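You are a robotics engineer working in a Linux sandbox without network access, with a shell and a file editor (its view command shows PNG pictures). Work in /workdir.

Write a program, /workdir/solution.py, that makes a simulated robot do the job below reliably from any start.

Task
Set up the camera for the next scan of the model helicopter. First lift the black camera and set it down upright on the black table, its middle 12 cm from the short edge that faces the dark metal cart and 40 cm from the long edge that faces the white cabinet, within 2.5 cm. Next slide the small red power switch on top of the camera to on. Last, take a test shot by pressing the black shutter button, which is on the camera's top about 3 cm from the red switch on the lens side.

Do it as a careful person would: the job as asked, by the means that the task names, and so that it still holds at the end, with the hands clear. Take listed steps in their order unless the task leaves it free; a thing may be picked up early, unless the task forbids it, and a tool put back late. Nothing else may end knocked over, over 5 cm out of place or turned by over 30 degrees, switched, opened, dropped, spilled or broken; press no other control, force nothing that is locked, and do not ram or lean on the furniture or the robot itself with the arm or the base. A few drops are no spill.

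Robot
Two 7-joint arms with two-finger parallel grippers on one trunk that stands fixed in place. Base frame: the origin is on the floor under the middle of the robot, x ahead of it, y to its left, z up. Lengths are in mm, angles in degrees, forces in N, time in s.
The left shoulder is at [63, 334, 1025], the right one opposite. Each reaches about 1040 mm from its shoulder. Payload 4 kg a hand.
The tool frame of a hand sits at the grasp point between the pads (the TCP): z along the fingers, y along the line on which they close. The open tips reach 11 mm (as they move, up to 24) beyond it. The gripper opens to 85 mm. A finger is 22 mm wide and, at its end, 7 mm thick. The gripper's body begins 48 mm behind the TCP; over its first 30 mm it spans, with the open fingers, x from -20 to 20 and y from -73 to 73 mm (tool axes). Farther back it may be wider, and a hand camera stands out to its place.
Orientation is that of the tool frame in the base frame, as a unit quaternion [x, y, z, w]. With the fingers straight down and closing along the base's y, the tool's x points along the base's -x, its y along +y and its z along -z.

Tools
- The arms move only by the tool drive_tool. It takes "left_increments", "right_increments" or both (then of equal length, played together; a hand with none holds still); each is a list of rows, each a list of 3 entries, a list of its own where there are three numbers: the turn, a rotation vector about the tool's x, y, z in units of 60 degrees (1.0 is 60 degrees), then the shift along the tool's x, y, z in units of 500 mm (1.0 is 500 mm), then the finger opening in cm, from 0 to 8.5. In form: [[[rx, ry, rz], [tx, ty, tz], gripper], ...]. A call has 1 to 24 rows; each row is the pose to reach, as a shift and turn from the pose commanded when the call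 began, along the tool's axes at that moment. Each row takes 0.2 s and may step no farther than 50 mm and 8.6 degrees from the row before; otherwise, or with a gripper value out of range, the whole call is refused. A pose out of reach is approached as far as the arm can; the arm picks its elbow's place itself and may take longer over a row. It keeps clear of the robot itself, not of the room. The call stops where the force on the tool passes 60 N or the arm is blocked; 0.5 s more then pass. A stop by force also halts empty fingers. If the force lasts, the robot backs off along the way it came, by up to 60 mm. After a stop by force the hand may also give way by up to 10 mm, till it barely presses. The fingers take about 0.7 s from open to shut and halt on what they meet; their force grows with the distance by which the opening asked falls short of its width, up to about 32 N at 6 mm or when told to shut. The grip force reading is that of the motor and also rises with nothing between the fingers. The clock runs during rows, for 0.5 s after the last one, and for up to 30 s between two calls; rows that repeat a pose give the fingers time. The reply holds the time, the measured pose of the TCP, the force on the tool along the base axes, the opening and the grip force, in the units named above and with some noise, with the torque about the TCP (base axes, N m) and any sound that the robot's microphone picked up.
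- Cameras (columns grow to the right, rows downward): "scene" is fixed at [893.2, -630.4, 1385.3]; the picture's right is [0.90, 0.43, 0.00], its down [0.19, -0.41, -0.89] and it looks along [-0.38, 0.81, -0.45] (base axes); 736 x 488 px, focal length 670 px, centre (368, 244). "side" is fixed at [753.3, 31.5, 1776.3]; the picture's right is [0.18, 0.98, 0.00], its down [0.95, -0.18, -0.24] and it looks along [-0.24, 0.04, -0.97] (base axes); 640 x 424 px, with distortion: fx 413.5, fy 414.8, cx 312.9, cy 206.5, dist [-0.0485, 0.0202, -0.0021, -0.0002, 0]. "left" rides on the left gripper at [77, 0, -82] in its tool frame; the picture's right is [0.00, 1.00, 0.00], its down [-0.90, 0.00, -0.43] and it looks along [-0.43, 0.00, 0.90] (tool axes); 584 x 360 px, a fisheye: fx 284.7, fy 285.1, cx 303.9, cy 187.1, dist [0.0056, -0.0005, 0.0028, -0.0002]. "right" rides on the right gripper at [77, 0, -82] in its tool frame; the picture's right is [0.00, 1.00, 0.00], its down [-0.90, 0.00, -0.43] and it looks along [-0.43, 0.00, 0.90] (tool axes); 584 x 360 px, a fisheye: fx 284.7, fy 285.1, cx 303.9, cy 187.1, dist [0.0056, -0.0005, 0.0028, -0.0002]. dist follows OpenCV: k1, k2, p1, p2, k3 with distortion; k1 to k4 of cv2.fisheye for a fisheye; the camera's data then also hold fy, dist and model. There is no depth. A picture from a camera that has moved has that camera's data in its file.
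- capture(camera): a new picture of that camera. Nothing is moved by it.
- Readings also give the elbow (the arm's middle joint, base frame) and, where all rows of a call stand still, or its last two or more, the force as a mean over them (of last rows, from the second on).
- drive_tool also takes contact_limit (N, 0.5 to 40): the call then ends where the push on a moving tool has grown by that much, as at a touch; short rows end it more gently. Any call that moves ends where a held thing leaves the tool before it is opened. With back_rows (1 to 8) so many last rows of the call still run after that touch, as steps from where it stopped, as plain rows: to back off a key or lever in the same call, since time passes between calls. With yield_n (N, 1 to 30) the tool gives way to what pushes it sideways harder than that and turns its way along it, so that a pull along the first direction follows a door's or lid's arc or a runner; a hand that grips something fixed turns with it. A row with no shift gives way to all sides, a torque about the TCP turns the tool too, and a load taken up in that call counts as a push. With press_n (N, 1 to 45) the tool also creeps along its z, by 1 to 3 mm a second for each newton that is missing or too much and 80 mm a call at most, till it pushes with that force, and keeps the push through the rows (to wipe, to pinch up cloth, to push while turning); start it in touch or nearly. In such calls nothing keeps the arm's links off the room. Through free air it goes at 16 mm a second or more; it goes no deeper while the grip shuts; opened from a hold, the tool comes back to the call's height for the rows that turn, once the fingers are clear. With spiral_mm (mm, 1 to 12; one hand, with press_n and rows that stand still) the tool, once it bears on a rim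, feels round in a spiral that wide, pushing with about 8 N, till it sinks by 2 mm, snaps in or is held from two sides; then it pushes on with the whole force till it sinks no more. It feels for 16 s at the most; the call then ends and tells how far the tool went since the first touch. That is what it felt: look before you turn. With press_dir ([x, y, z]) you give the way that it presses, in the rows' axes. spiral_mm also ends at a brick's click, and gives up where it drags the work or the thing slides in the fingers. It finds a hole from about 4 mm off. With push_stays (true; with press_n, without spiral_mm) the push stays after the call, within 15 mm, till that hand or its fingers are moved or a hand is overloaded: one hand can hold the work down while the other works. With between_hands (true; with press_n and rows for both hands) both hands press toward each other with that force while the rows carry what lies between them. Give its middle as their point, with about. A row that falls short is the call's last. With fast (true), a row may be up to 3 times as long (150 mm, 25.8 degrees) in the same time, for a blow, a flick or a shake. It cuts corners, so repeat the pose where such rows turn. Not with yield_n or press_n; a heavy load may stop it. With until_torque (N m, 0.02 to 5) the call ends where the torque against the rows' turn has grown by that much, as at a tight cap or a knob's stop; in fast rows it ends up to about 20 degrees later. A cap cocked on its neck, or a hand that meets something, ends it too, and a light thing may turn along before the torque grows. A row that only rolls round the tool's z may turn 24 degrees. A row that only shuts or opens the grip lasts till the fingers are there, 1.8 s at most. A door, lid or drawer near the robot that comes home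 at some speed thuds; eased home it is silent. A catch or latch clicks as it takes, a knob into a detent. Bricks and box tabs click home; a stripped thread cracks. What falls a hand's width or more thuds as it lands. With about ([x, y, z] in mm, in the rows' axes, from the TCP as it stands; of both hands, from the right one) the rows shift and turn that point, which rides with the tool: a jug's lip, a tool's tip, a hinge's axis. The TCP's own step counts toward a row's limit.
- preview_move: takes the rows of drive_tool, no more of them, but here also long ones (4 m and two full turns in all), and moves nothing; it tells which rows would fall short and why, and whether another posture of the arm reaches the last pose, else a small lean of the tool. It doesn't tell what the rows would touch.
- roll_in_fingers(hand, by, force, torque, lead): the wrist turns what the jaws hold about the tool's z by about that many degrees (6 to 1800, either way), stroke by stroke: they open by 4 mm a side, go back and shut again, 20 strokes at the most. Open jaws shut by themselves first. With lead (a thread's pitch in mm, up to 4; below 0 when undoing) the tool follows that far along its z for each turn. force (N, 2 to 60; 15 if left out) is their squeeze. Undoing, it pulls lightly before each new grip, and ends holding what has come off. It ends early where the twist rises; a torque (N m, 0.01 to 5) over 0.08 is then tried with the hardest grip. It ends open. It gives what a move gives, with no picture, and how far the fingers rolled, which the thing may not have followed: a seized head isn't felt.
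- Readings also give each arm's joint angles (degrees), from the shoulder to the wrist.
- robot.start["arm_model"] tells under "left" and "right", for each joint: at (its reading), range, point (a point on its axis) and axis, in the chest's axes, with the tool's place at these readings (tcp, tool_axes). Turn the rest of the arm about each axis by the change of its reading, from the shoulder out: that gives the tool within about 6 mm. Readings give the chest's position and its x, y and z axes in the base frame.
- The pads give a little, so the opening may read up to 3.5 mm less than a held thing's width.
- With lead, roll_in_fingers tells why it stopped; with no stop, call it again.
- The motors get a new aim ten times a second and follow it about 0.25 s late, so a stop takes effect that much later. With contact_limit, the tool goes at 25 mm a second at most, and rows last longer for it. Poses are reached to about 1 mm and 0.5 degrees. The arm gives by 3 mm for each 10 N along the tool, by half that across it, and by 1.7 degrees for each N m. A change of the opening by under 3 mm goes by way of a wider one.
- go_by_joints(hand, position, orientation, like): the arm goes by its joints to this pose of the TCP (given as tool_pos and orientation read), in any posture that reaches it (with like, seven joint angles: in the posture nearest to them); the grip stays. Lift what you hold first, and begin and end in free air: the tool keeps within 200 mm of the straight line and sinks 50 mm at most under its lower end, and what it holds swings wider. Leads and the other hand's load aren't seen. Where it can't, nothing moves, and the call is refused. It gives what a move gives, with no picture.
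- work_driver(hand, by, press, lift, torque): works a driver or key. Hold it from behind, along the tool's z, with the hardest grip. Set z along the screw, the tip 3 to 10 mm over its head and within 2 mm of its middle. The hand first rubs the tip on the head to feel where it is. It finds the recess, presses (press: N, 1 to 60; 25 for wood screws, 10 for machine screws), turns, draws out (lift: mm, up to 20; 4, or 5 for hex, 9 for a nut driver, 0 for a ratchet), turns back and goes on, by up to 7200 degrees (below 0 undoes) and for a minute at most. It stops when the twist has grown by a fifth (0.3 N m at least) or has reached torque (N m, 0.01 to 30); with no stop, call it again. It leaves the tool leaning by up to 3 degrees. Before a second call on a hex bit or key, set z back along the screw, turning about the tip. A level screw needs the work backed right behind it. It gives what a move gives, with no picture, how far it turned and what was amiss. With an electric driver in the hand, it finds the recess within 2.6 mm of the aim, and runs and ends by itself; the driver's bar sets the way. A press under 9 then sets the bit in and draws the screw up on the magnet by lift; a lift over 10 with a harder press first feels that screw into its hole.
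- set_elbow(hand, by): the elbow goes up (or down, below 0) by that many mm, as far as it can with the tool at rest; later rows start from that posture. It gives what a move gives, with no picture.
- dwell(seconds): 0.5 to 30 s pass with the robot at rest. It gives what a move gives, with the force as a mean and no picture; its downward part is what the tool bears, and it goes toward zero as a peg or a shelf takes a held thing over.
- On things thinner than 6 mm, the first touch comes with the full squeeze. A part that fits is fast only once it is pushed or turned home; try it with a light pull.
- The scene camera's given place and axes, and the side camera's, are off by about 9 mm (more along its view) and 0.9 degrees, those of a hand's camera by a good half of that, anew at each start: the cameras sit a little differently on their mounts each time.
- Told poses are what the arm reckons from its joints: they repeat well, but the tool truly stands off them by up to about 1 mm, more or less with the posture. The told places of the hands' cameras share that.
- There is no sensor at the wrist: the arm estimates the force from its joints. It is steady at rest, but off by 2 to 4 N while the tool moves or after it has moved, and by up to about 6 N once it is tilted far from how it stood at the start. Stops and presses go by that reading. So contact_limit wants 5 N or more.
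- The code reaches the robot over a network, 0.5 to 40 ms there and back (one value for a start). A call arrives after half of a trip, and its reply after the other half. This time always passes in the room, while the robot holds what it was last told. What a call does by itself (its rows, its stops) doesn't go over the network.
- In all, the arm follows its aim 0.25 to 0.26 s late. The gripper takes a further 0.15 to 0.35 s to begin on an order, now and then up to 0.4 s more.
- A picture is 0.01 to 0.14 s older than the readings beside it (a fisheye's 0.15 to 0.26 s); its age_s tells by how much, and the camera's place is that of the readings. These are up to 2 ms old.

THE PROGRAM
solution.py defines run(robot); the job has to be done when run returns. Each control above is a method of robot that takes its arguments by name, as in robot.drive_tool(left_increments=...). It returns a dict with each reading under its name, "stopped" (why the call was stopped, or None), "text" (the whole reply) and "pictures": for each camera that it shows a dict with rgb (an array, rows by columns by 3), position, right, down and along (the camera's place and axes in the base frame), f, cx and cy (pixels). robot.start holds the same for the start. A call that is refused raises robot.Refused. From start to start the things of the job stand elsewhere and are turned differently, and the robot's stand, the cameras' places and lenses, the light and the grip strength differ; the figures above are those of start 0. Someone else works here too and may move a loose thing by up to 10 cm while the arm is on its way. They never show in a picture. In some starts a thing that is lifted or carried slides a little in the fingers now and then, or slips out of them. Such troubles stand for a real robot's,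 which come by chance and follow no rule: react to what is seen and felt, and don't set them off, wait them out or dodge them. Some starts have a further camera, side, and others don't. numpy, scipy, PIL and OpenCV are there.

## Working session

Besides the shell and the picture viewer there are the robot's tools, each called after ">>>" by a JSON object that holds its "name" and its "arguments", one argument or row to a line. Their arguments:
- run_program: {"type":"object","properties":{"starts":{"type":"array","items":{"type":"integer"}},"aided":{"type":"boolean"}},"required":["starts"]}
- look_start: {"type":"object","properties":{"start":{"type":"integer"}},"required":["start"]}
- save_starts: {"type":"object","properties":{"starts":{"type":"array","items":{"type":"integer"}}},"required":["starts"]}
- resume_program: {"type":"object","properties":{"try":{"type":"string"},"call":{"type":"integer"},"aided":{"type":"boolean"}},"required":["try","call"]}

Start 0 reads:
time: 0.0
left_tool_pos: [342.5, 155.7, 1186.2]
left_orientation: [0.001, 1.0, 0.0, 0.0]
left_wrist_force: [0.0, 0.0, 0.0]
left_torque: [0.0, 0.0, 0.0]
left_gripper_width: 85.2
left_grasp_force: 0.0
left_joint angles: [33.7, 2.9, 2.4, 77.9, -0.1, 99.3, 148.7]
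left_elbow: [81.1, 323.2, 1445.0]
right_tool_pos: [424.8, -177.9, 1098.7]
right_orientation: [0.001, 1.0, 0.001, 0.001]
right_wrist_force: [0.0, 0.0, 0.0]
right_torque: [0.0, 0.0, 0.0]
right_gripper_width: 85.2
right_grasp_force: 0.0
right_joint angles: [-11.3, 16.0, -45.5, 83.1, 11.4, 85.6, 146.0]
right_elbow: [168.0, -359.0, 1430.8]
chest position: [0.0, 0.1, 1024.9]
chest axes: [[1.0, -0.0002, 0.0], [0.0002, 1.0, 0.0], [0.0, 0.0, 1.0]]
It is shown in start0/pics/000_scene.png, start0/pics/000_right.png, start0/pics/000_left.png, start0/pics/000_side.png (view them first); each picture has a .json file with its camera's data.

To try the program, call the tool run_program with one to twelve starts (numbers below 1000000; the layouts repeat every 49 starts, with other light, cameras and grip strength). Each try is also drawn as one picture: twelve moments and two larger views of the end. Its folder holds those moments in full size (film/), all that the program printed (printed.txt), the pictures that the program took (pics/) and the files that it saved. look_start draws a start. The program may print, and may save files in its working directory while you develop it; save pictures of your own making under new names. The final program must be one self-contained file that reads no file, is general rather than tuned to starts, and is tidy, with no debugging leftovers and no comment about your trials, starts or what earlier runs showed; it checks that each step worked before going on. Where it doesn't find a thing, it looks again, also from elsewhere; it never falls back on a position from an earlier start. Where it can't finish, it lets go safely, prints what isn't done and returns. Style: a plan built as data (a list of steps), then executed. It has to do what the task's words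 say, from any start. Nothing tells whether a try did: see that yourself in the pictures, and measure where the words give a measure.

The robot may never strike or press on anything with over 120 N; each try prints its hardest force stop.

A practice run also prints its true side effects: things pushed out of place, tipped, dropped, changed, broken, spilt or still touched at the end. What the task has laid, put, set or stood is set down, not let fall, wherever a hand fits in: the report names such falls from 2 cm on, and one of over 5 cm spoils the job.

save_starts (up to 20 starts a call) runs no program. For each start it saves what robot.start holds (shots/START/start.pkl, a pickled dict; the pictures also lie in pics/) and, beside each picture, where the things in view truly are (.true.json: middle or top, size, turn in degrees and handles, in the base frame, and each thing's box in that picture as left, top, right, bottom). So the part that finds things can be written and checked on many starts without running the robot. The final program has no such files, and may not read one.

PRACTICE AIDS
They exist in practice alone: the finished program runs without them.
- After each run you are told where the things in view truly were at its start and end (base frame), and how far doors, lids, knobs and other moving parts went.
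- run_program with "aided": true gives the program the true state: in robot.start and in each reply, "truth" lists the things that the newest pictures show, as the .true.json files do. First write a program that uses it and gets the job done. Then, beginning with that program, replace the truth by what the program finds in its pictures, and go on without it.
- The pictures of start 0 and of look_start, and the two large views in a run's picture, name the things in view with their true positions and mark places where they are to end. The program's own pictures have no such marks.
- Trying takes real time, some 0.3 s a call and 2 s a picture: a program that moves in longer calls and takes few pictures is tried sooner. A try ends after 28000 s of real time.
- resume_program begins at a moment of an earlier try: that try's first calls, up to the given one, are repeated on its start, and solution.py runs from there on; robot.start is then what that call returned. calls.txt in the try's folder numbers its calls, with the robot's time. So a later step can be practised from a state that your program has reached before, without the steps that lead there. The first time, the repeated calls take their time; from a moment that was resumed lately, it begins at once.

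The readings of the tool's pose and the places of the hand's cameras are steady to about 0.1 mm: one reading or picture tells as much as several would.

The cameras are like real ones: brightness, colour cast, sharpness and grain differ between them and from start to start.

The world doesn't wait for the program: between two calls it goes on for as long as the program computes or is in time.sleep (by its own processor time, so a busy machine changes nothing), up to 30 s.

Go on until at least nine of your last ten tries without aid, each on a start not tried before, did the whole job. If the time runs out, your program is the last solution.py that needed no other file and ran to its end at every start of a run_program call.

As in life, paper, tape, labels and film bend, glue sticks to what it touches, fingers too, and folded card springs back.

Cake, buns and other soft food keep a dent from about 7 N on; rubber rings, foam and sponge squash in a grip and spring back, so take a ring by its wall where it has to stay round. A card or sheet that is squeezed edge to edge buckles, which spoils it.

```bash
cd /workdir; ls -laR . | head -60; for f in start0/pics/*.json; do echo $f; cat $f; echo; done; nproc; free -g; python3 -c "import cv2, numpy, scipy; print(cv2.__version__, numpy.__version__, scipy.__version__)"; pip list 2>/dev/null
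```

```text
.:
total 16
drwxr-xr-x  4 agent agent 4096 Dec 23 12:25 .
drwxr-xr-x 22 root  root  4096 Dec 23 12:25 ..
drwxr-xr-x  2 agent agent 4096 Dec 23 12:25 pics
drwxr-xr-x  3 agent agent 4096 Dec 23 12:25 start0

./pics:
total 8
drwxr-xr-x 2 agent agent 4096 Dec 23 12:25 .
drwxr-xr-x 4 agent agent 4096 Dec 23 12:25 ..

./start0:
total 12
drwxr-xr-x 3 agent agent 4096 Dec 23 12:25 .
drwxr-xr-x 4 agent agent 4096 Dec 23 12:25 ..
drwxr-xr-x 2 agent agent 4096 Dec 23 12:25 pics

./start0/pics:
total 1428
drwxr-xr-x 2 agent agent   4096 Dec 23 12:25 .
drwxr-xr-x 3 agent agent   4096 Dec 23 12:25 ..
-rw-r--r-- 1 agent agent    268 Jan  1  1970 000_left.json
-rw-r--r-- 1 agent agent 287592 Jan  1  1970 000_left.png
-rw-r--r-- 1 agent agent    271 Jan  1  1970 000_right.json
-rw-r--r-- 1 agent agent 286683 Jan  1  1970 000_right.png
-rw-r--r-- 1 agent agent    193 Jan  1  1970 000_scene.json
-rw-r--r-- 1 agent agent 474566 Jan  1  1970 000_scene.png
-rw-r--r-- 1 agent agent    274 Jan  1  1970 000_side.json
-rw-r--r-- 1 agent agent 384776 Jan  1  1970 000_side.png
start0/pics/000_left.json
{"position": [265.8, 156.0, 1267.4], "right": [0.0015, 1.0, 0.0], "down": [0.9023, -0.0013, 0.4312], "along": [0.4312, -0.0006, -0.9023], "f": 284.7, "cx": 303.9, "cy": 187.1, "fy": 285.1, "dist": [0.0056, -0.0005, 0.0028, -0.0002], "model": "fisheye", "age_s": 0.231}
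start0/pics/000_right.json
{"position": [348.5, -177.7, 1180.0], "right": [0.0012, 1.0, 0.0011], "down": [0.9017, -0.0016, 0.4325], "along": [0.4325, 0.0004, -0.9017], "f": 284.7, "cx": 303.9, "cy": 187.1, "fy": 285.1, "dist": [0.0056, -0.0005, 0.0028, -0.0002], "model": "fisheye", "age_s": 0.228}
start0/pics/000_scene.json
{"position": [893.2, -630.4, 1385.3], "right": [0.9031, 0.4295, 0.0], "down": [0.1933, -0.4064, -0.893], "along": [-0.3835, 0.8064, -0.45], "f": 670.4, "cx": 368.0, "cy": 244.0, "age_s": 0.117}
start0/pics/000_side.json
{"position": [753.3, 31.5, 1776.3], "right": [0.1842, 0.9829, 0.0], "down": [0.9533, -0.1787, -0.2436], "along": [-0.2395, 0.0449, -0.9699], "f": 413.5, "cx": 312.9, "cy": 206.5, "fy": 414.8, "dist": [-0.0485, 0.0202, -0.0021, -0.0002, 0], "model": "radial", "age_s": 0.123}
2
               total        used        free      shared  buff/cache   available
Mem:               3           0           3           0           0           3
Swap:              0           0           0
4.12.0 2.3.5 1.16.1
```

View /workdir/start0/pics/000_scene.png

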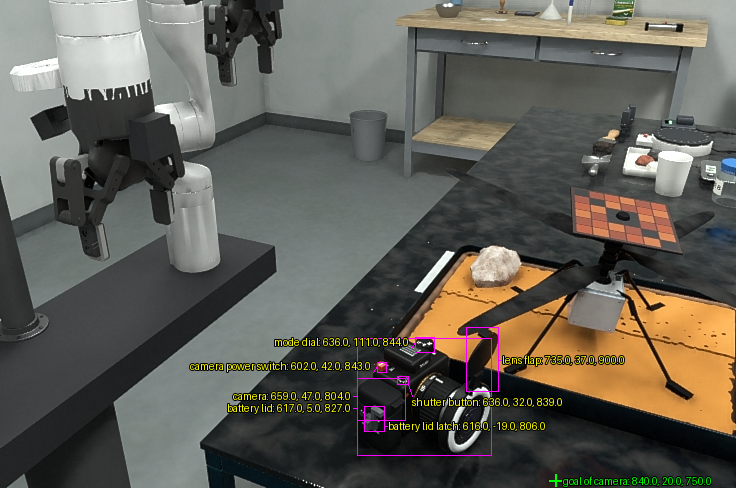

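View /workdir/start0/pics/000_right.png

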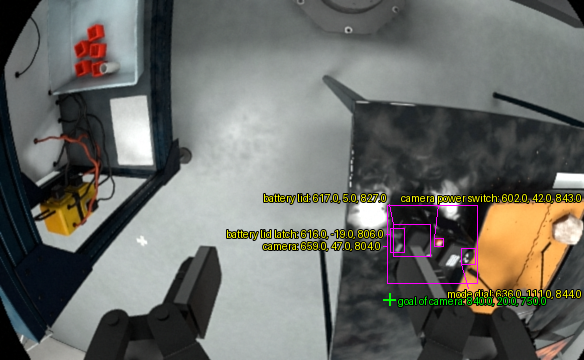

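View /workdir/start0/pics/000_left.png

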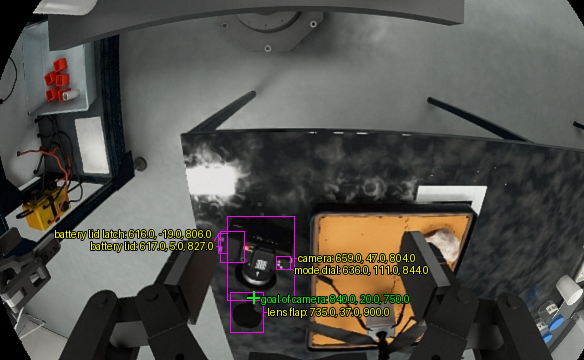

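View /workdir/start0/pics/000_side.png

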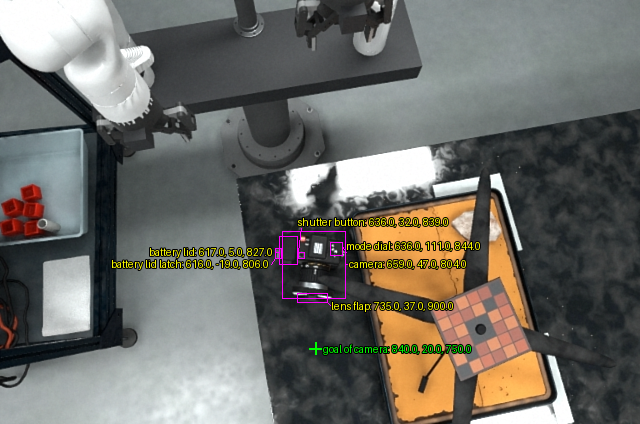

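>>> {"name": "save_starts", "arguments": {
  "starts": [0,1,2,3,4,5,6,7,8,9,10,11,12,13,14,15,16,17,18,19]
}}

```text
shots/0: start.pkl, pics/000_scene.true.json, pics/000_right.true.json, pics/000_left.true.json, pics/000_side.true.json
shots/1: start.pkl, pics/000_scene.true.json, pics/000_right.true.json, pics/000_left.true.json, pics/000_side.true.json
shots/2: start.pkl, pics/000_scene.true.json, pics/000_right.true.json, pics/000_left.true.json, pics/000_side.true.json
shots/3: start.pkl, pics/000_scene.true.json, pics/000_right.true.json, pics/000_left.true.json, pics/000_side.true.json
shots/4: start.pkl, pics/000_scene.true.json, pics/000_right.true.json, pics/000_left.true.json, pics/000_side.true.json
shots/5: start.pkl, pics/000_scene.true.json, pics/000_right.true.json, pics/000_left.true.json, pics/000_side.true.json
shots/6: start.pkl, pics/000_scene.true.json, pics/000_right.true.json, pics/000_left.true.json, pics/000_side.true.json
shots/7: start.pkl, pics/000_scene.true.json, pics/000_right.true.json, pics/000_left.true.json, pics/000_side.true.json
shots/8: start.pkl, pics/000_scene.true.json, pics/000_right.true.json, pics/000_left.true.json, pics/000_side.true.json
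shots/9: start.pkl, pics/000_scene.true.json, pics/000_right.true.json, pics/000_left.true.json, pics/000_side.true.json
shots/10: start.pkl, pics/000_scene.true.json, pics/000_right.true.json, pics/000_left.true.json, pics/000_side.true.json
shots/11: start.pkl, pics/000_scene.true.json, pics/000_right.true.json, pics/000_left.true.json, pics/000_side.true.json
shots/12: start.pkl, pics/000_scene.true.json, pics/000_right.true.json, pics/000_left.true.json, pics/000_side.true.json
shots/13: start.pkl, pics/000_scene.true.json, pics/000_right.true.json, pics/000_left.true.json, pics/000_side.true.json
shots/14: start.pkl, pics/000_scene.true.json, pics/000_right.true.json, pics/000_left.true.json, pics/000_side.true.json
shots/15: start.pkl, pics/000_scene.true.json, pics/000_right.true.json, pics/000_left.true.json, pics/000_side.true.json
shots/16: start.pkl, pics/000_scene.true.json, pics/000_right.true.json, pics/000_left.true.json, pics/000_side.true.json
shots/17: start.pkl, pics/000_scene.true.json, pics/000_right.true.json, pics/000_left.true.json, pics/000_side.true.json
shots/18: start.pkl, pics/000_scene.true.json, pics/000_right.true.json, pics/000_left.true.json, pics/000_side.true.json
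shots/19: start.pkl, pics/000_scene.true.json, pics/000_right.true.json, pics/000_left.true.json, pics/000_side.true.json
```

>>> {"name": "look_start", "arguments": {
  "start": 1
}}

```text
time: 0.0
left_tool_pos: [336.8, 167.7, 1176.9]
left_orientation: [0.0, 1.0, 0.0, 0.0]
left_wrist_force: [0.0, 0.0, 0.0]
left_torque: [0.0, 0.0, 0.0]
left_gripper_width: 85.1
left_grasp_force: 0.0
left_joint angles: [17.3, 1.7, -13.4, 80.9, 0.4, 97.5, 149.4]
left_elbow: [72.0, 332.0, 1445.1]
right_tool_pos: [439.3, -134.7, 1133.3]
right_orientation: [0.0, 1.0, 0.0, 0.0]
right_wrist_force: [0.0, 0.0, 0.0]
right_torque: [0.0, 0.0, 0.0]
right_gripper_width: 85.1
right_grasp_force: 0.0
right_joint angles: [5.6, 18.3, -32.1, 71.4, 9.6, 93.0, 144.2]
right_elbow: [189.0, -324.1, 1424.8]
chest position: [-0.0, 0.1, 1024.8]
chest axes: [[1.0, -0.0002, 0.0], [0.0002, 1.0, 0.0], [0.0, 0.0, 1.0]]
pictures: runs/002_start1/pics/000_scene.png, runs/002_start1/pics/000_right.png, runs/002_start1/pics/000_left.png, runs/002_start1/pics/000_side.png
```

```bash
cd /workdir; cat shots/0/pics/000_scene.true.json; echo; cat shots/0/pics/000_side.true.json; echo; cat shots/0/pics/000_left.true.json; ls shots/0 shots/0/pics; python3 -c "
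import pickle
d=pickle.load(open('shots/0/start.pkl','rb'))
for k,v in d.items():
    if k=='pictures':
        for c,p in v.items(): print(c,{a:(b.shape if a=='rgb' else b) for a,b in p.items()})
    else: print(k,repr(v))
"
```

```text
{"time_s": 0.0, "things": [{"name": "camera", "centre": [659.0, 47.0, 804.0], "size": [140.0, 134.0, 108.0], "yaw": 72.0, "tilt": 0, "foot_top_z": [750.0, 858.0], "box": [357, 338, 491, 455]}, {"name": "black table", "top": [818.0, 885.0, 750.0], "size": [1930.0, 795.0], "yaw": -90.0}, {"name": "camera power switch", "centre": [602.0, 42.0, 843.0], "handles": [[602.0, 42.0, 844.0]], "moves": "slides", "axis": [0.95, -0.3, 0.0], "now": 0.0, "shut_open": [0.0, 10.0], "box": [377, 362, 386, 372]}, {"name": "shutter button", "centre": [636.0, 32.0, 839.0], "handles": [[636.0, 32.0, 841.0]], "moves": "slides", "axis": [0.0, 0.0, -1.0], "now": -0.0, "shut_open": [0.0, 2.0], "box": [397, 376, 408, 384]}, {"name": "battery lid", "centre": [617.0, 5.0, 827.0], "handles": [[646.0, -4.0, 829.0]], "moves": "turns", "axis": [-0.3, -0.95, 0.0], "pivot": [588.0, 15.0, 812.0], "now": -0.0, "shut_open": [0.0, 110.0], "box": [357, 378, 405, 420]}, {"name": "battery lid latch", "centre": [616.0, -19.0, 806.0], "handles": [[612.0, -23.0, 799.0]], "moves": "slides", "axis": [-0.95, 0.3, 0.0], "now": 0.0, "shut_open": [0.0, 14.0], "box": [364, 406, 384, 431]}, {"name": "lens flap", "centre": [735.0, 37.0, 900.0], "handles": [[735.0, 37.0, 936.0]], "moves": "turns", "axis": [-0.3, -0.95, 0.0], "pivot": [730.0, 39.0, 853.0], "now": 170.0, "shut_open": [0.0, 170.0], "box": [466, 327, 498, 391]}, {"name": "mode dial", "centre": [636.0, 111.0, 844.0], "handles": [[636.0, 111.0, 845.0]], "moves": "turns", "axis": [0.0, 0.0, 1.0], "pivot": [636.0, 111.0, 840.0], "now":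 0.0, "shut_open": [0.0, 120.0], "box": [415, 337, 434, 352]}]}
{"time_s": 0.0, "things": [{"name": "camera", "centre": [659.0, 47.0, 804.0], "size": [140.0, 134.0, 108.0], "yaw": 72.0, "tilt": 0, "foot_top_z": [750.0, 858.0], "box": [282, 231, 345, 298]}, {"name": "black table", "top": [818.0, 885.0, 750.0], "size": [1930.0, 795.0], "yaw": -90.0}, {"name": "camera power switch", "centre": [602.0, 42.0, 843.0], "handles": [[602.0, 42.0, 844.0]], "moves": "slides", "axis": [0.95, -0.3, 0.0], "now": 0.0, "shut_open": [0.0, 10.0]}, {"name": "shutter button", "centre": [636.0, 32.0, 839.0], "handles": [[636.0, 32.0, 841.0]], "moves": "slides", "axis": [0.0, 0.0, -1.0], "now": -0.0, "shut_open": [0.0, 2.0], "box": [298, 252, 304, 258]}, {"name": "battery lid", "centre": [617.0, 5.0, 827.0], "handles": [[646.0, -4.0, 829.0]], "moves": "turns", "axis": [-0.3, -0.95, 0.0], "pivot": [588.0, 15.0, 812.0], "now": -0.0, "shut_open": [0.0, 110.0], "box": [279, 236, 297, 264]}, {"name": "battery lid latch", "centre": [616.0, -19.0, 806.0], "handles": [[612.0, -23.0, 799.0]], "moves": "slides", "axis": [-0.95, 0.3, 0.0], "now": 0.0, "shut_open": [0.0, 14.0], "box": [275, 248, 281, 258]}, {"name": "lens flap", "centre": [735.0, 37.0, 900.0], "handles": [[735.0, 37.0, 936.0]], "moves": "turns", "axis": [-0.3, -0.95, 0.0], "pivot": [730.0, 39.0, 853.0], "now": 170.0, "shut_open": [0.0, 170.0], "box": [297, 293, 327, 302]}, {"name": "mode dial", "centre": [636.0, 111.0, 844.0], "handles": [[636.0, 111.0, 845.0]], "moves": "turns", "axis": [0.0, 0.0, 1.0], "pivot": [636.0, 111.0, 840.0], "now": 0.0, "shut_open": [0.0, 120.0], "box": [330, 242, 342, 255]}]}
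{"time_s": 0.0, "things": [{"name": "camera", "centre": [659.0, 47.0, 804.0], "size": [140.0, 134.0, 108.0], "yaw": 72.0, "tilt": 0, "foot_top_z": [750.0, 858.0], "box": [227, 216, 294, 300]}, {"name": "black table", "top": [818.0, 885.0, 750.0], "size": [1930.0, 795.0], "yaw": -90.0}, {"name": "camera power switch", "centre": [602.0, 42.0, 843.0], "handles": [[602.0, 42.0, 844.0]], "moves": "slides", "axis": [0.95, -0.3, 0.0], "now": 0.0, "shut_open": [0.0, 10.0]}, {"name": "shutter button", "centre": [636.0, 32.0, 839.0], "handles": [[636.0, 32.0, 841.0]], "moves": "slides", "axis": [0.0, 0.0, -1.0], "now": -0.0, "shut_open": [0.0, 2.0]}, {"name": "battery lid", "centre": [617.0, 5.0, 827.0], "handles": [[646.0, -4.0, 829.0]], "moves": "turns", "axis": [-0.3, -0.95, 0.0], "pivot": [588.0, 15.0, 812.0], "now": -0.0, "shut_open": [0.0, 110.0], "box": [220, 231, 244, 262]}, {"name": "battery lid latch", "centre": [616.0, -19.0, 806.0], "handles": [[612.0, -23.0, 799.0]], "moves": "slides", "axis": [-0.95, 0.3, 0.0], "now": 0.0, "shut_open": [0.0, 14.0], "box": [218, 233, 227, 253]}, {"name": "lens flap", "centre": [735.0, 37.0, 900.0], "handles": [[735.0, 37.0, 936.0]], "moves": "turns", "axis": [-0.3, -0.95, 0.0], "pivot": [730.0, 39.0, 853.0], "now": 170.0, "shut_open": [0.0, 170.0], "box": [230, 292, 263, 332]}, {"name": "mode dial", "centre": [636.0, 111.0, 844.0], "handles": [[636.0, 111.0, 845.0]], "moves": "turns", "axis": [0.0, 0.0, 1.0], "pivot": [636.0, 111.0, 840.0], "now": 0.0, "shut_open": [0.0, 120.0], "box": [276, 256, 290, 269]}]}shots/0:
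pics
start.pkl

shots/0/pics:
000_left.json
000_left.png
000_left.true.json
000_right.json
000_right.png
000_right.true.json
000_scene.json
000_scene.png
000_scene.true.json
000_side.json
000_side.png
000_side.true.json
stopped None
text 'time: 0.0\nleft_tool_pos: [342.5, 155.7, 1186.2]\nleft_orientation: [0.001, 1.0, 0.0, 0.0]\nleft_wrist_force: [0.0, 0.0, 0.0]\nleft_torque: [0.0, 0.0, 0.0]\nleft_gripper_width: 85.2\nleft_grasp_force: 0.0\nleft_joint angles: [33.7, 2.9, 2.4, 77.9, -0.1, 99.3, 148.7]\nleft_elbow: [81.1, 323.2, 1445.0]\nright_tool_pos: [424.8, -177.9, 1098.7]\nright_orientation: [0.001, 1.0, 0.001, 0.001]\nright_wrist_force: [0.0, 0.0, 0.0]\nright_torque: [0.0, 0.0, 0.0]\nright_gripper_width: 85.2\nright_grasp_force: 0.0\nright_joint angles: [-11.3, 16.0, -45.5, 83.1, 11.4, 85.6, 146.0]\nright_elbow: [168.0, -359.0, 1430.8]\nchest position: [0.0, 0.1, 1024.9]\nchest axes: [[1.0, -0.0002, 0.0], [0.0002, 1.0, 0.0], [0.0, 0.0, 1.0]]'
time 0.0
left_tool_pos [342.5, 155.7, 1186.2]
left_orientation [0.001, 1.0, 0.0, 0.0]
left_wrist_force [0.0, 0.0, 0.0]
left_torque [0.0, 0.0, 0.0]
left_gripper_width 85.2
left_grasp_force 0.0
left_joint angles [33.7, 2.9, 2.4, 77.9, -0.1, 99.3, 148.7]
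left_elbow [81.1, 323.2, 1445.0]
right_tool_pos [424.8, -177.9, 1098.7]
right_orientation [0.001, 1.0, 0.001, 0.001]
right_wrist_force [0.0, 0.0, 0.0]
right_torque [0.0, 0.0, 0.0]
right_gripper_width 85.2
right_grasp_force 0.0
right_joint angles [-11.3, 16.0, -45.5, 83.1, 11.4, 85.6, 146.0]
right_elbow [168.0, -359.0, 1430.8]
chest position [0.0, 0.1, 1024.9]
chest axes [[1.0, -0.0002, 0.0], [0.0002, 1.0, 0.0], [0.0, 0.0, 1.0]]
scene {'position': array([ 893.2, -630.4, 1385.3]), 'right': array([0.9031, 0.4295, 0.    ]), 'down': array([ 0.1933, -0.4064, -0.893 ]), 'along': array([-0.3835,  0.8064, -0.45  ]), 'f': 670.4, 'cx': 368.0, 'cy': 244.0, 'age_s': 0.117, 'rgb': (488, 736, 3)}
right {'position': array([ 348.5, -177.7, 1180. ]), 'right': array([0.0012, 1.    , 0.0011]), 'down': array([ 0.9017, -0.0016,  0.4325]), 'along': array([ 4.325e-01,  4.000e-04, -9.017e-01]), 'f': 284.7, 'cx': 303.9, 'cy': 187.1, 'fy': 285.1, 'dist': array([ 0.0056, -0.0005,  0.0028, -0.0002]), 'model': 'fisheye', 'age_s': 0.228, 'rgb': (360, 584, 3)}
left {'position': array([ 265.8,  156. , 1267.4]), 'right': array([0.0015, 1.    , 0.    ]), 'down': array([ 0.9023, -0.0013,  0.4312]), 'along': array([ 4.312e-01, -6.000e-04, -9.023e-01]), 'f': 284.7, 'cx': 303.9, 'cy': 187.1, 'fy': 285.1, 'dist': array([ 0.0056, -0.0005,  0.0028, -0.0002]), 'model': 'fisheye', 'age_s': 0.231, 'rgb': (360, 584, 3)}
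side {'position': array([ 753.3,   31.5, 1776.3]), 'right': array([0.1842, 0.9829, 0.    ]), 'down': array([ 0.9533, -0.1787, -0.2436]), 'along': array([-0.2395,  0.0449, -0.9699]), 'f': 413.5, 'cx': 312.9, 'cy': 206.5, 'fy': 414.8, 'dist': array([-0.0485,  0.0202, -0.0021, -0.0002,  0.    ]), 'model': 'radial', 'age_s': 0.123, 'rgb': (424, 640, 3)}
arm_model {'left': {'at': [33.73, 2.88, 2.45, 77.87, -0.12, 99.25, 148.74], 'range': [[-175.0, 175.0], [-126.0, 126.0], [-175.0, 175.0], [2.0, 145.0], [-175.0, 175.0], [-117.0, 117.0], [-175.0, 175.0]], 'point': [[60.0, 330.0, -128.4], [63.0, 334.5, 0.0], [75.3, 333.9, 210.1], [80.8, 322.6, 420.2], [253.2, 210.3, 453.7], [342.5, 155.8, 470.8], [342.4, 155.6, 303.3]], 'axis': [[0.0, 0.0, -1.0], [0.5553, 0.8317, 0.0], [0.0418, -0.0279, 0.9987], [0.5193, 0.8546, 0.0021], [0.8433, -0.5128, 0.1609], [0.5196, 0.8544, 0.0001], [0.0002, 0.0, -1.0]], 'slides': [False, False, False, False, False, False, False], 'tcp': [342.4, 155.6, 161.3], 'tool_axes': [[-1.0, 0.0008, -0.0002], [0.0008, 1.0, 0.0], [0.0002, 0.0, -1.0]]}, 'right': {'at': [-11.27, 15.99, -45.53, 83.07, 11.37, 85.55, 145.96], 'range': [[-175.0, 175.0], [-126.0, 126.0], [-175.0, 175.0], [2.0, 145.0], [-175.0, 175.0], [-117.0, 117.0], [-175.0, 175.0]], 'point': [[60.0, -330.0, -128.4], [59.0, -335.3, 0.0], [114.5, -352.9, 202.2], [167.9, -358.9, 405.7], [336.8, -237.5, 391.2], [424.3, -178.3, 383.2], [424.5, -178.0, 215.8]], 'axis': [[0.0, 0.0, 1.0], [0.1955, 0.9807, 0.0], [-0.2701, 0.0538, -0.9613], [-0.5358, 0.8211, 0.1965], [-0.8267, -0.5575, 0.0756], [-0.5591, 0.8291, 0.0], [-0.0016, -0.0011, 1.0]], 'slides': [False, False, False, False, False, False, False], 'tcp': [424.7, -177.8, 73.7], 'tool_axes': [[-1.0, 0.0007, -0.0016], [0.0007, 1.0, 0.0011], [0.0016, 0.0011, -1.0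]]}}
```

>>> {"name": "save_starts", "arguments": {
  "starts": [20,21,22,23,24,25,26,27,28,29]
}}

```text
shots/20: start.pkl, pics/000_scene.true.json, pics/000_right.true.json, pics/000_left.true.json, pics/000_side.true.json
shots/21: start.pkl, pics/000_scene.true.json, pics/000_right.true.json, pics/000_left.true.json, pics/000_side.true.json
shots/22: start.pkl, pics/000_scene.true.json, pics/000_right.true.json, pics/000_left.true.json, pics/000_side.true.json
shots/23: start.pkl, pics/000_scene.true.json, pics/000_right.true.json, pics/000_left.true.json, pics/000_side.true.json
shots/24: start.pkl, pics/000_scene.true.json, pics/000_right.true.json, pics/000_left.true.json, pics/000_side.true.json
shots/25: start.pkl, pics/000_scene.true.json, pics/000_right.true.json, pics/000_left.true.json, pics/000_side.true.json
shots/26: start.pkl, pics/000_scene.true.json, pics/000_right.true.json, pics/000_left.true.json, pics/000_side.true.json
shots/27: start.pkl, pics/000_scene.true.json, pics/000_right.true.json, pics/000_left.true.json, pics/000_side.true.json
shots/28: start.pkl, pics/000_scene.true.json, pics/000_right.true.json, pics/000_left.true.json, pics/000_side.true.json
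shots/29: start.pkl, pics/000_scene.true.json, pics/000_right.true.json, pics/000_left.true.json, pics/000_side.true.json
```

View /workdir/runs/002_start1/pics/000_scene.png

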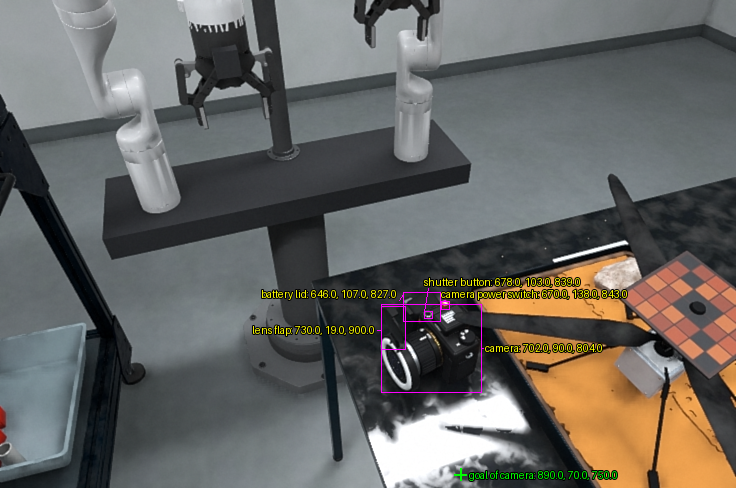

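View /workdir/runs/002_start1/pics/000_side.png

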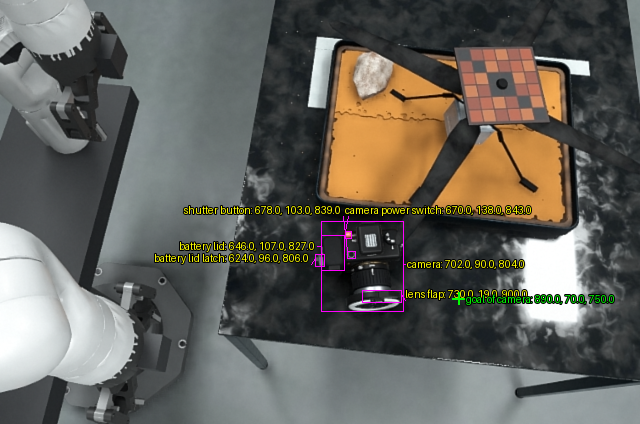

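```bash
cd /workdir; cat > tab.py <<'E'
import json,glob,pickle,numpy as np,sys
for s in range(49):
    try: d=pickle.load(open(f'shots/{s}/start.pkl','rb'))
    except: continue
    T={}
    for f in glob.glob(f'shots/{s}/pics/*.true.json'):
        for t in json.load(open(f))['things']: T[t['name']]=t
    c=T['camera'];tb=T['black table'];sw=T.get('camera power switch',{})
    print(s,c['centre'],c['size'],c['yaw'],'ax',round(np.degrees(np.arctan2(sw['axis'][1],sw['axis'][0]))) if sw else None,tb['top'],tb['size'],tb['yaw'],'flap',T.get('lens flap',{}).get('now'),'sw',sw.get('now'),list(d['pictures']),[n for n in T if n not in('camera','black table','camera power switch','shutter button','battery lid','battery lid latch','lens flap','mode dial')], d['left_tool_pos'],d['right_tool_pos'])
E
python3 tab.py
cat > tile.py <<'E'
import cv2,numpy as np,sys
def tile(ims,cols,w=None):
    if w: ims=[cv2.resize(i,(w,int(i.shape[0]*w/i.shape[1])),interpolation=cv2.INTER_AREA if w<i.shape[1] else cv2.INTER_CUBIC) for i in ims]
    H=max(i.shape[0] for i in ims);W=max(i.shape[1] for i in ims)
    rows=(len(ims)+cols-1)//cols
    o=np.zeros((rows*H,cols*W,3),np.uint8)
    for k,i in enumerate(ims): o[k//cols*H:k//cols*H+i.shape[0],k%cols*W:k%cols*W+i.shape[1]]=i
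    return o
if __name__=='__main__':
    out,cols,w=sys.argv[1],int(sys.argv[2]),int(sys.argv[3])
    ims=[]
    for f in sys.argv[4:]:
        i=cv2.imread(f)
        if i is None: continue
        cv2.putText(i,f.replace('/pics','').replace('shots/','').replace('runs/','')[-40:],(5,18),0,0.6,(0,255,0),2); ims.append(i)
    cv2.imwrite(out,tile(ims,cols,w))
E
mkdir -p v; python3 tile.py v/a.png 4 490 shots/{2..17}/pics/000_scene.png;  python3 tile.py v/b.png 4 490 shots/{2..17}/pics/000_left.png
```

```text
0 [659.0, 47.0, 804.0] [140.0, 134.0, 108.0] 72.0 ax -18 [818.0, 885.0, 750.0] [1930.0, 795.0] -90.0 flap 170.0 sw 0.0 ['scene', 'right', 'left', 'side'] [] [342.5, 155.7, 1186.2] [424.8, -177.9, 1098.7]
1 [702.0, 90.0, 804.0] [140.0, 134.0, 108.0] 11.0 ax -79 [868.0, 935.0, 750.0] [1930.0, 795.0] -90.0 flap 170.0 sw 0.0 ['scene', 'right', 'left', 'side'] [] [336.8, 167.7, 1176.9] [439.3, -134.7, 1133.3]
2 [494.0, 30.0, 804.0] [140.0, 134.0, 108.0] 37.0 ax -52 [818.0, 935.0, 750.0] [1930.0, 795.0] -90.0 flap 170.0 sw 0.0 ['scene', 'right', 'left', 'side'] ['zoom ring'] [400.8, 224.1, 1107.2] [434.8, -149.1, 1145.3]
3 [454.0, 24.0, 804.0] [140.0, 134.0, 108.0] 4.0 ax -86 [768.0, 885.0, 750.0] [1930.0, 795.0] -90.0 flap 170.0 sw 0.0 ['scene', 'right', 'left', 'side'] ['zoom ring'] [329.5, 181.6, 1179.5] [430.2, -161.5, 1142.2]
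4 [542.0, -71.0, 804.0] [140.0, 134.0, 108.0] 14.0 ax -76 [818.0, 835.0, 750.0] [1930.0, 795.0] -90.0 flap 170.0 sw 0.0 ['scene', 'right', 'left', 'side'] ['zoom ring'] [362.0, 103.1, 1139.4] [424.7, -174.6, 1148.5]
5 [475.0, 54.0, 804.0] [140.0, 134.0, 108.0] 107.0 ax 17 [817.0, 885.0, 750.0] [1930.0, 795.0] -90.0 flap 170.0 sw 0.0 ['scene', 'right', 'left', 'side'] ['zoom ring'] [401.9, 223.8, 1110.2] [422.3, -181.6, 1114.8]
6 [551.0, 8.0, 804.0] [140.0, 134.0, 108.0] -7.0 ax -97 [818.0, 835.0, 750.0] [1930.0, 795.0] -90.0 flap 170.0 sw 0.0 ['scene', 'right', 'left', 'side'] ['zoom ring', 'tape strip', 'large rock'] [397.5, 231.0, 1115.5] [438.7, -137.8, 1075.1]
7 [631.0, 21.0, 804.0] [140.0, 134.0, 108.0] -26.0 ax -116 [768.0, 885.0, 750.0] [1930.0, 795.0] -90.0 flap 170.0 sw 0.0 ['scene', 'right', 'left', 'side'] ['zoom ring', 'upper rotor'] [419.6, 188.8, 1120.6] [423.9, -178.2, 1130.4]
8 [753.0, -41.0, 804.0] [140.0, 134.0, 108.0] -11.0 ax -102 [867.0, 885.0, 750.0] [1930.0, 795.0] -90.0 flap None sw 0.0 ['scene', 'right', 'left', 'side'] [] [428.7, 165.9, 1127.2] [344.4, -151.8, 1199.8]
9 [449.0, -24.0, 804.0] [140.0, 134.0, 108.0] -51.0 ax -141 [767.0, 885.0, 750.0] [1930.0, 795.0] -90.0 flap 170.0 sw 0.0 ['scene', 'right', 'left', 'side'] ['zoom ring', 'upper rotor'] [428.9, 165.2, 1129.3] [336.1, -167.9, 1187.9]
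10 [689.0, 8.0, 804.0] [140.0, 134.0, 108.0] -116.0 ax 154 [868.0, 885.0, 750.0] [1930.0, 795.0] -90.0 flap 170.0 sw 0.0 ['scene', 'right', 'left', 'side'] ['zoom ring'] [350.4, 137.1, 1180.8] [426.5, -169.9, 1117.3]
11 [614.0, 56.0, 804.0] [140.0, 134.0, 108.0] 104.0 ax 14 [768.0, 935.0, 750.0] [1930.0, 795.0] -90.0 flap 170.0 sw 0.0 ['scene', 'right', 'left', 'side'] ['zoom ring'] [391.7, 240.9, 1151.8] [440.8, -131.8, 1074.6]
12 [565.0, -3.0, 804.0] [140.0, 134.0, 108.0] -64.0 ax -154 [818.0, 835.0, 750.0] [1930.0, 795.0] -90.0 flap 170.0 sw 0.0 ['scene', 'right', 'left', 'side'] ['zoom ring', 'tape strip', 'large rock'] [417.6, 192.6, 1108.5] [437.7, -139.0, 1129.1]
13 [685.0, 39.0, 804.0] [140.0, 134.0, 108.0] 159.0 ax 70 [867.0, 885.0, 750.0] [1930.0, 795.0] -90.0 flap None sw 0.0 ['scene', 'right', 'left', 'side'] [] [333.1, 174.5, 1175.5] [424.3, -176.7, 1112.2]
14 [451.0, 27.0, 804.0] [140.0, 134.0, 108.0] 27.0 ax -63 [768.0, 885.0, 750.0] [1930.0, 795.0] -90.0 flap 170.0 sw 0.0 ['scene', 'right', 'left', 'side'] ['zoom ring', 'upper rotor'] [418.0, 192.3, 1128.4] [361.7, -103.6, 1166.9]
15 [599.0, -65.0, 804.0] [140.0, 134.0, 108.0] -67.0 ax -158 [817.0, 835.0, 750.0] [1930.0, 795.0] -90.0 flap 170.0 sw 0.0 ['scene', 'right', 'left', 'side'] ['zoom ring'] [417.7, 191.4, 1119.7] [409.7, -209.0, 1151.0]
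16 [540.0, -43.0, 804.0] [140.0, 134.0, 108.0] -173.0 ax 97 [818.0, 885.0, 750.0] [1930.0, 795.0] -90.0 flap 170.0 sw 0.0 ['scene', 'right', 'left', 'side'] ['zoom ring'] [365.5, 90.2, 1164.5] [414.7, -199.0, 1143.0]
17 [634.0, -7.0, 804.0] [140.0, 134.0, 108.0] -104.0 ax 167 [818.0, 835.0, 750.0] [1930.0, 795.0] -90.0 flap 170.0 sw 0.0 ['scene', 'right', 'left', 'side'] ['zoom ring'] [418.6, 190.0, 1130.2] [345.1, -150.3, 1165.5]
18 [521.0, 15.0, 804.0] [140.0, 134.0, 108.0] -112.0 ax 158 [868.0, 885.0, 750.0] [1930.0, 795.0] -90.0 flap 170.0 sw 0.0 ['scene', 'right', 'left', 'side'] ['zoom ring'] [406.0, 215.9, 1137.7] [352.3, -131.9, 1162.4]
19 [674.0, 44.0, 804.0] [140.0, 134.0, 108.0] -19.0 ax -109 [818.0, 885.0, 750.0] [1930.0, 795.0] -90.0 flap 170.0 sw 0.0 ['scene', 'right', 'left', 'side'] ['zoom ring'] [381.0, 257.4, 1188.0] [435.7, -145.3, 1137.5]
20 [642.0, 37.0, 804.0] [140.0, 134.0, 108.0] 30.0 ax -60 [818.0, 885.0, 750.0] [1930.0, 795.0] -90.0 flap 170.0 sw 0.0 ['scene', 'right', 'left', 'side'] [] [346.3, 146.1, 1163.7] [357.8, -116.0, 1163.8]
21 [612.0, 78.0, 804.0] [140.0, 134.0, 108.0] -162.0 ax 109 [818.0, 935.0, 750.0] [1930.0, 795.0] -90.0 flap 170.0 sw 0.0 ['scene', 'right', 'left', 'side'] [] [344.8, 150.5, 1190.8] [346.3, -146.3, 1183.8]
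22 [517.0, 15.0, 804.0] [140.0, 134.0, 108.0] 14.0 ax -76 [768.0, 885.0, 750.0] [1930.0, 795.0] -90.0 flap 170.0 sw 0.0 ['scene', 'right', 'left', 'side'] ['zoom ring'] [391.4, 242.5, 1178.8] [441.9, -127.0, 1137.9]
23 [708.0, -24.0, 804.0] [140.0, 134.0, 108.0] -156.0 ax 114 [867.0, 885.0, 750.0] [1930.0, 795.0] -90.0 flap 170.0 sw 0.0 ['scene', 'right', 'left', 'side'] [] [354.5, 126.1, 1174.7] [351.2, -136.8, 1198.3]
24 [578.0, 16.0, 804.0] [140.0, 134.0, 108.0] -97.0 ax 173 [817.0, 935.0, 750.0] [1930.0, 795.0] -90.0 flap 170.0 sw 0.0 ['scene', 'right', 'left', 'side'] ['zoom ring'] [430.9, 158.5, 1115.4] [420.9, -184.1, 1113.7]
25 [491.0, 63.0, 804.0] [140.0, 134.0, 108.0] 77.0 ax -13 [818.0, 935.0, 750.0] [1930.0, 795.0] -90.0 flap 170.0 sw 0.0 ['scene', 'right', 'left', 'side'] ['zoom ring'] [380.5, 258.3, 1148.3] [351.0, -135.5, 1192.0]
26 [555.0, 54.0, 804.0] [140.0, 134.0, 108.0] -29.0 ax -119 [868.0, 935.0, 750.0] [1930.0, 795.0] -90.0 flap 170.0 sw 0.0 ['scene', 'right', 'left', 'side'] ['zoom ring'] [380.5, 257.9, 1150.4] [371.2, -62.8, 1134.8]
27 [544.0, 86.0, 804.0] [140.0, 134.0, 108.0] 22.0 ax -68 [818.0, 935.0, 750.0] [1930.0, 795.0] -90.0 flap 170.0 sw 0.0 ['scene', 'right', 'left', 'side'] [] [372.4, 270.3, 1201.8] [369.5, -69.6, 1181.7]
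28 [680.0, -36.0, 804.0] [140.0, 134.0, 108.0] 95.0 ax 5 [818.0, 835.0, 750.0] [1930.0, 795.0] -90.0 flap 170.0 sw 0.0 ['scene', 'right', 'left', 'side'] [] [351.4, 134.0, 1154.6] [426.2, -172.4, 1127.5]
29 [553.0, -6.0, 804.0] [140.0, 134.0, 108.0] 24.0 ax -66 [868.0, 885.0, 750.0] [1930.0, 795.0] -90.0 flap 170.0 sw 0.0 ['scene', 'right', 'left', 'side'] ['zoom ring'] [342.1, 158.3, 1177.2] [426.8, -170.4, 1153.2]
```

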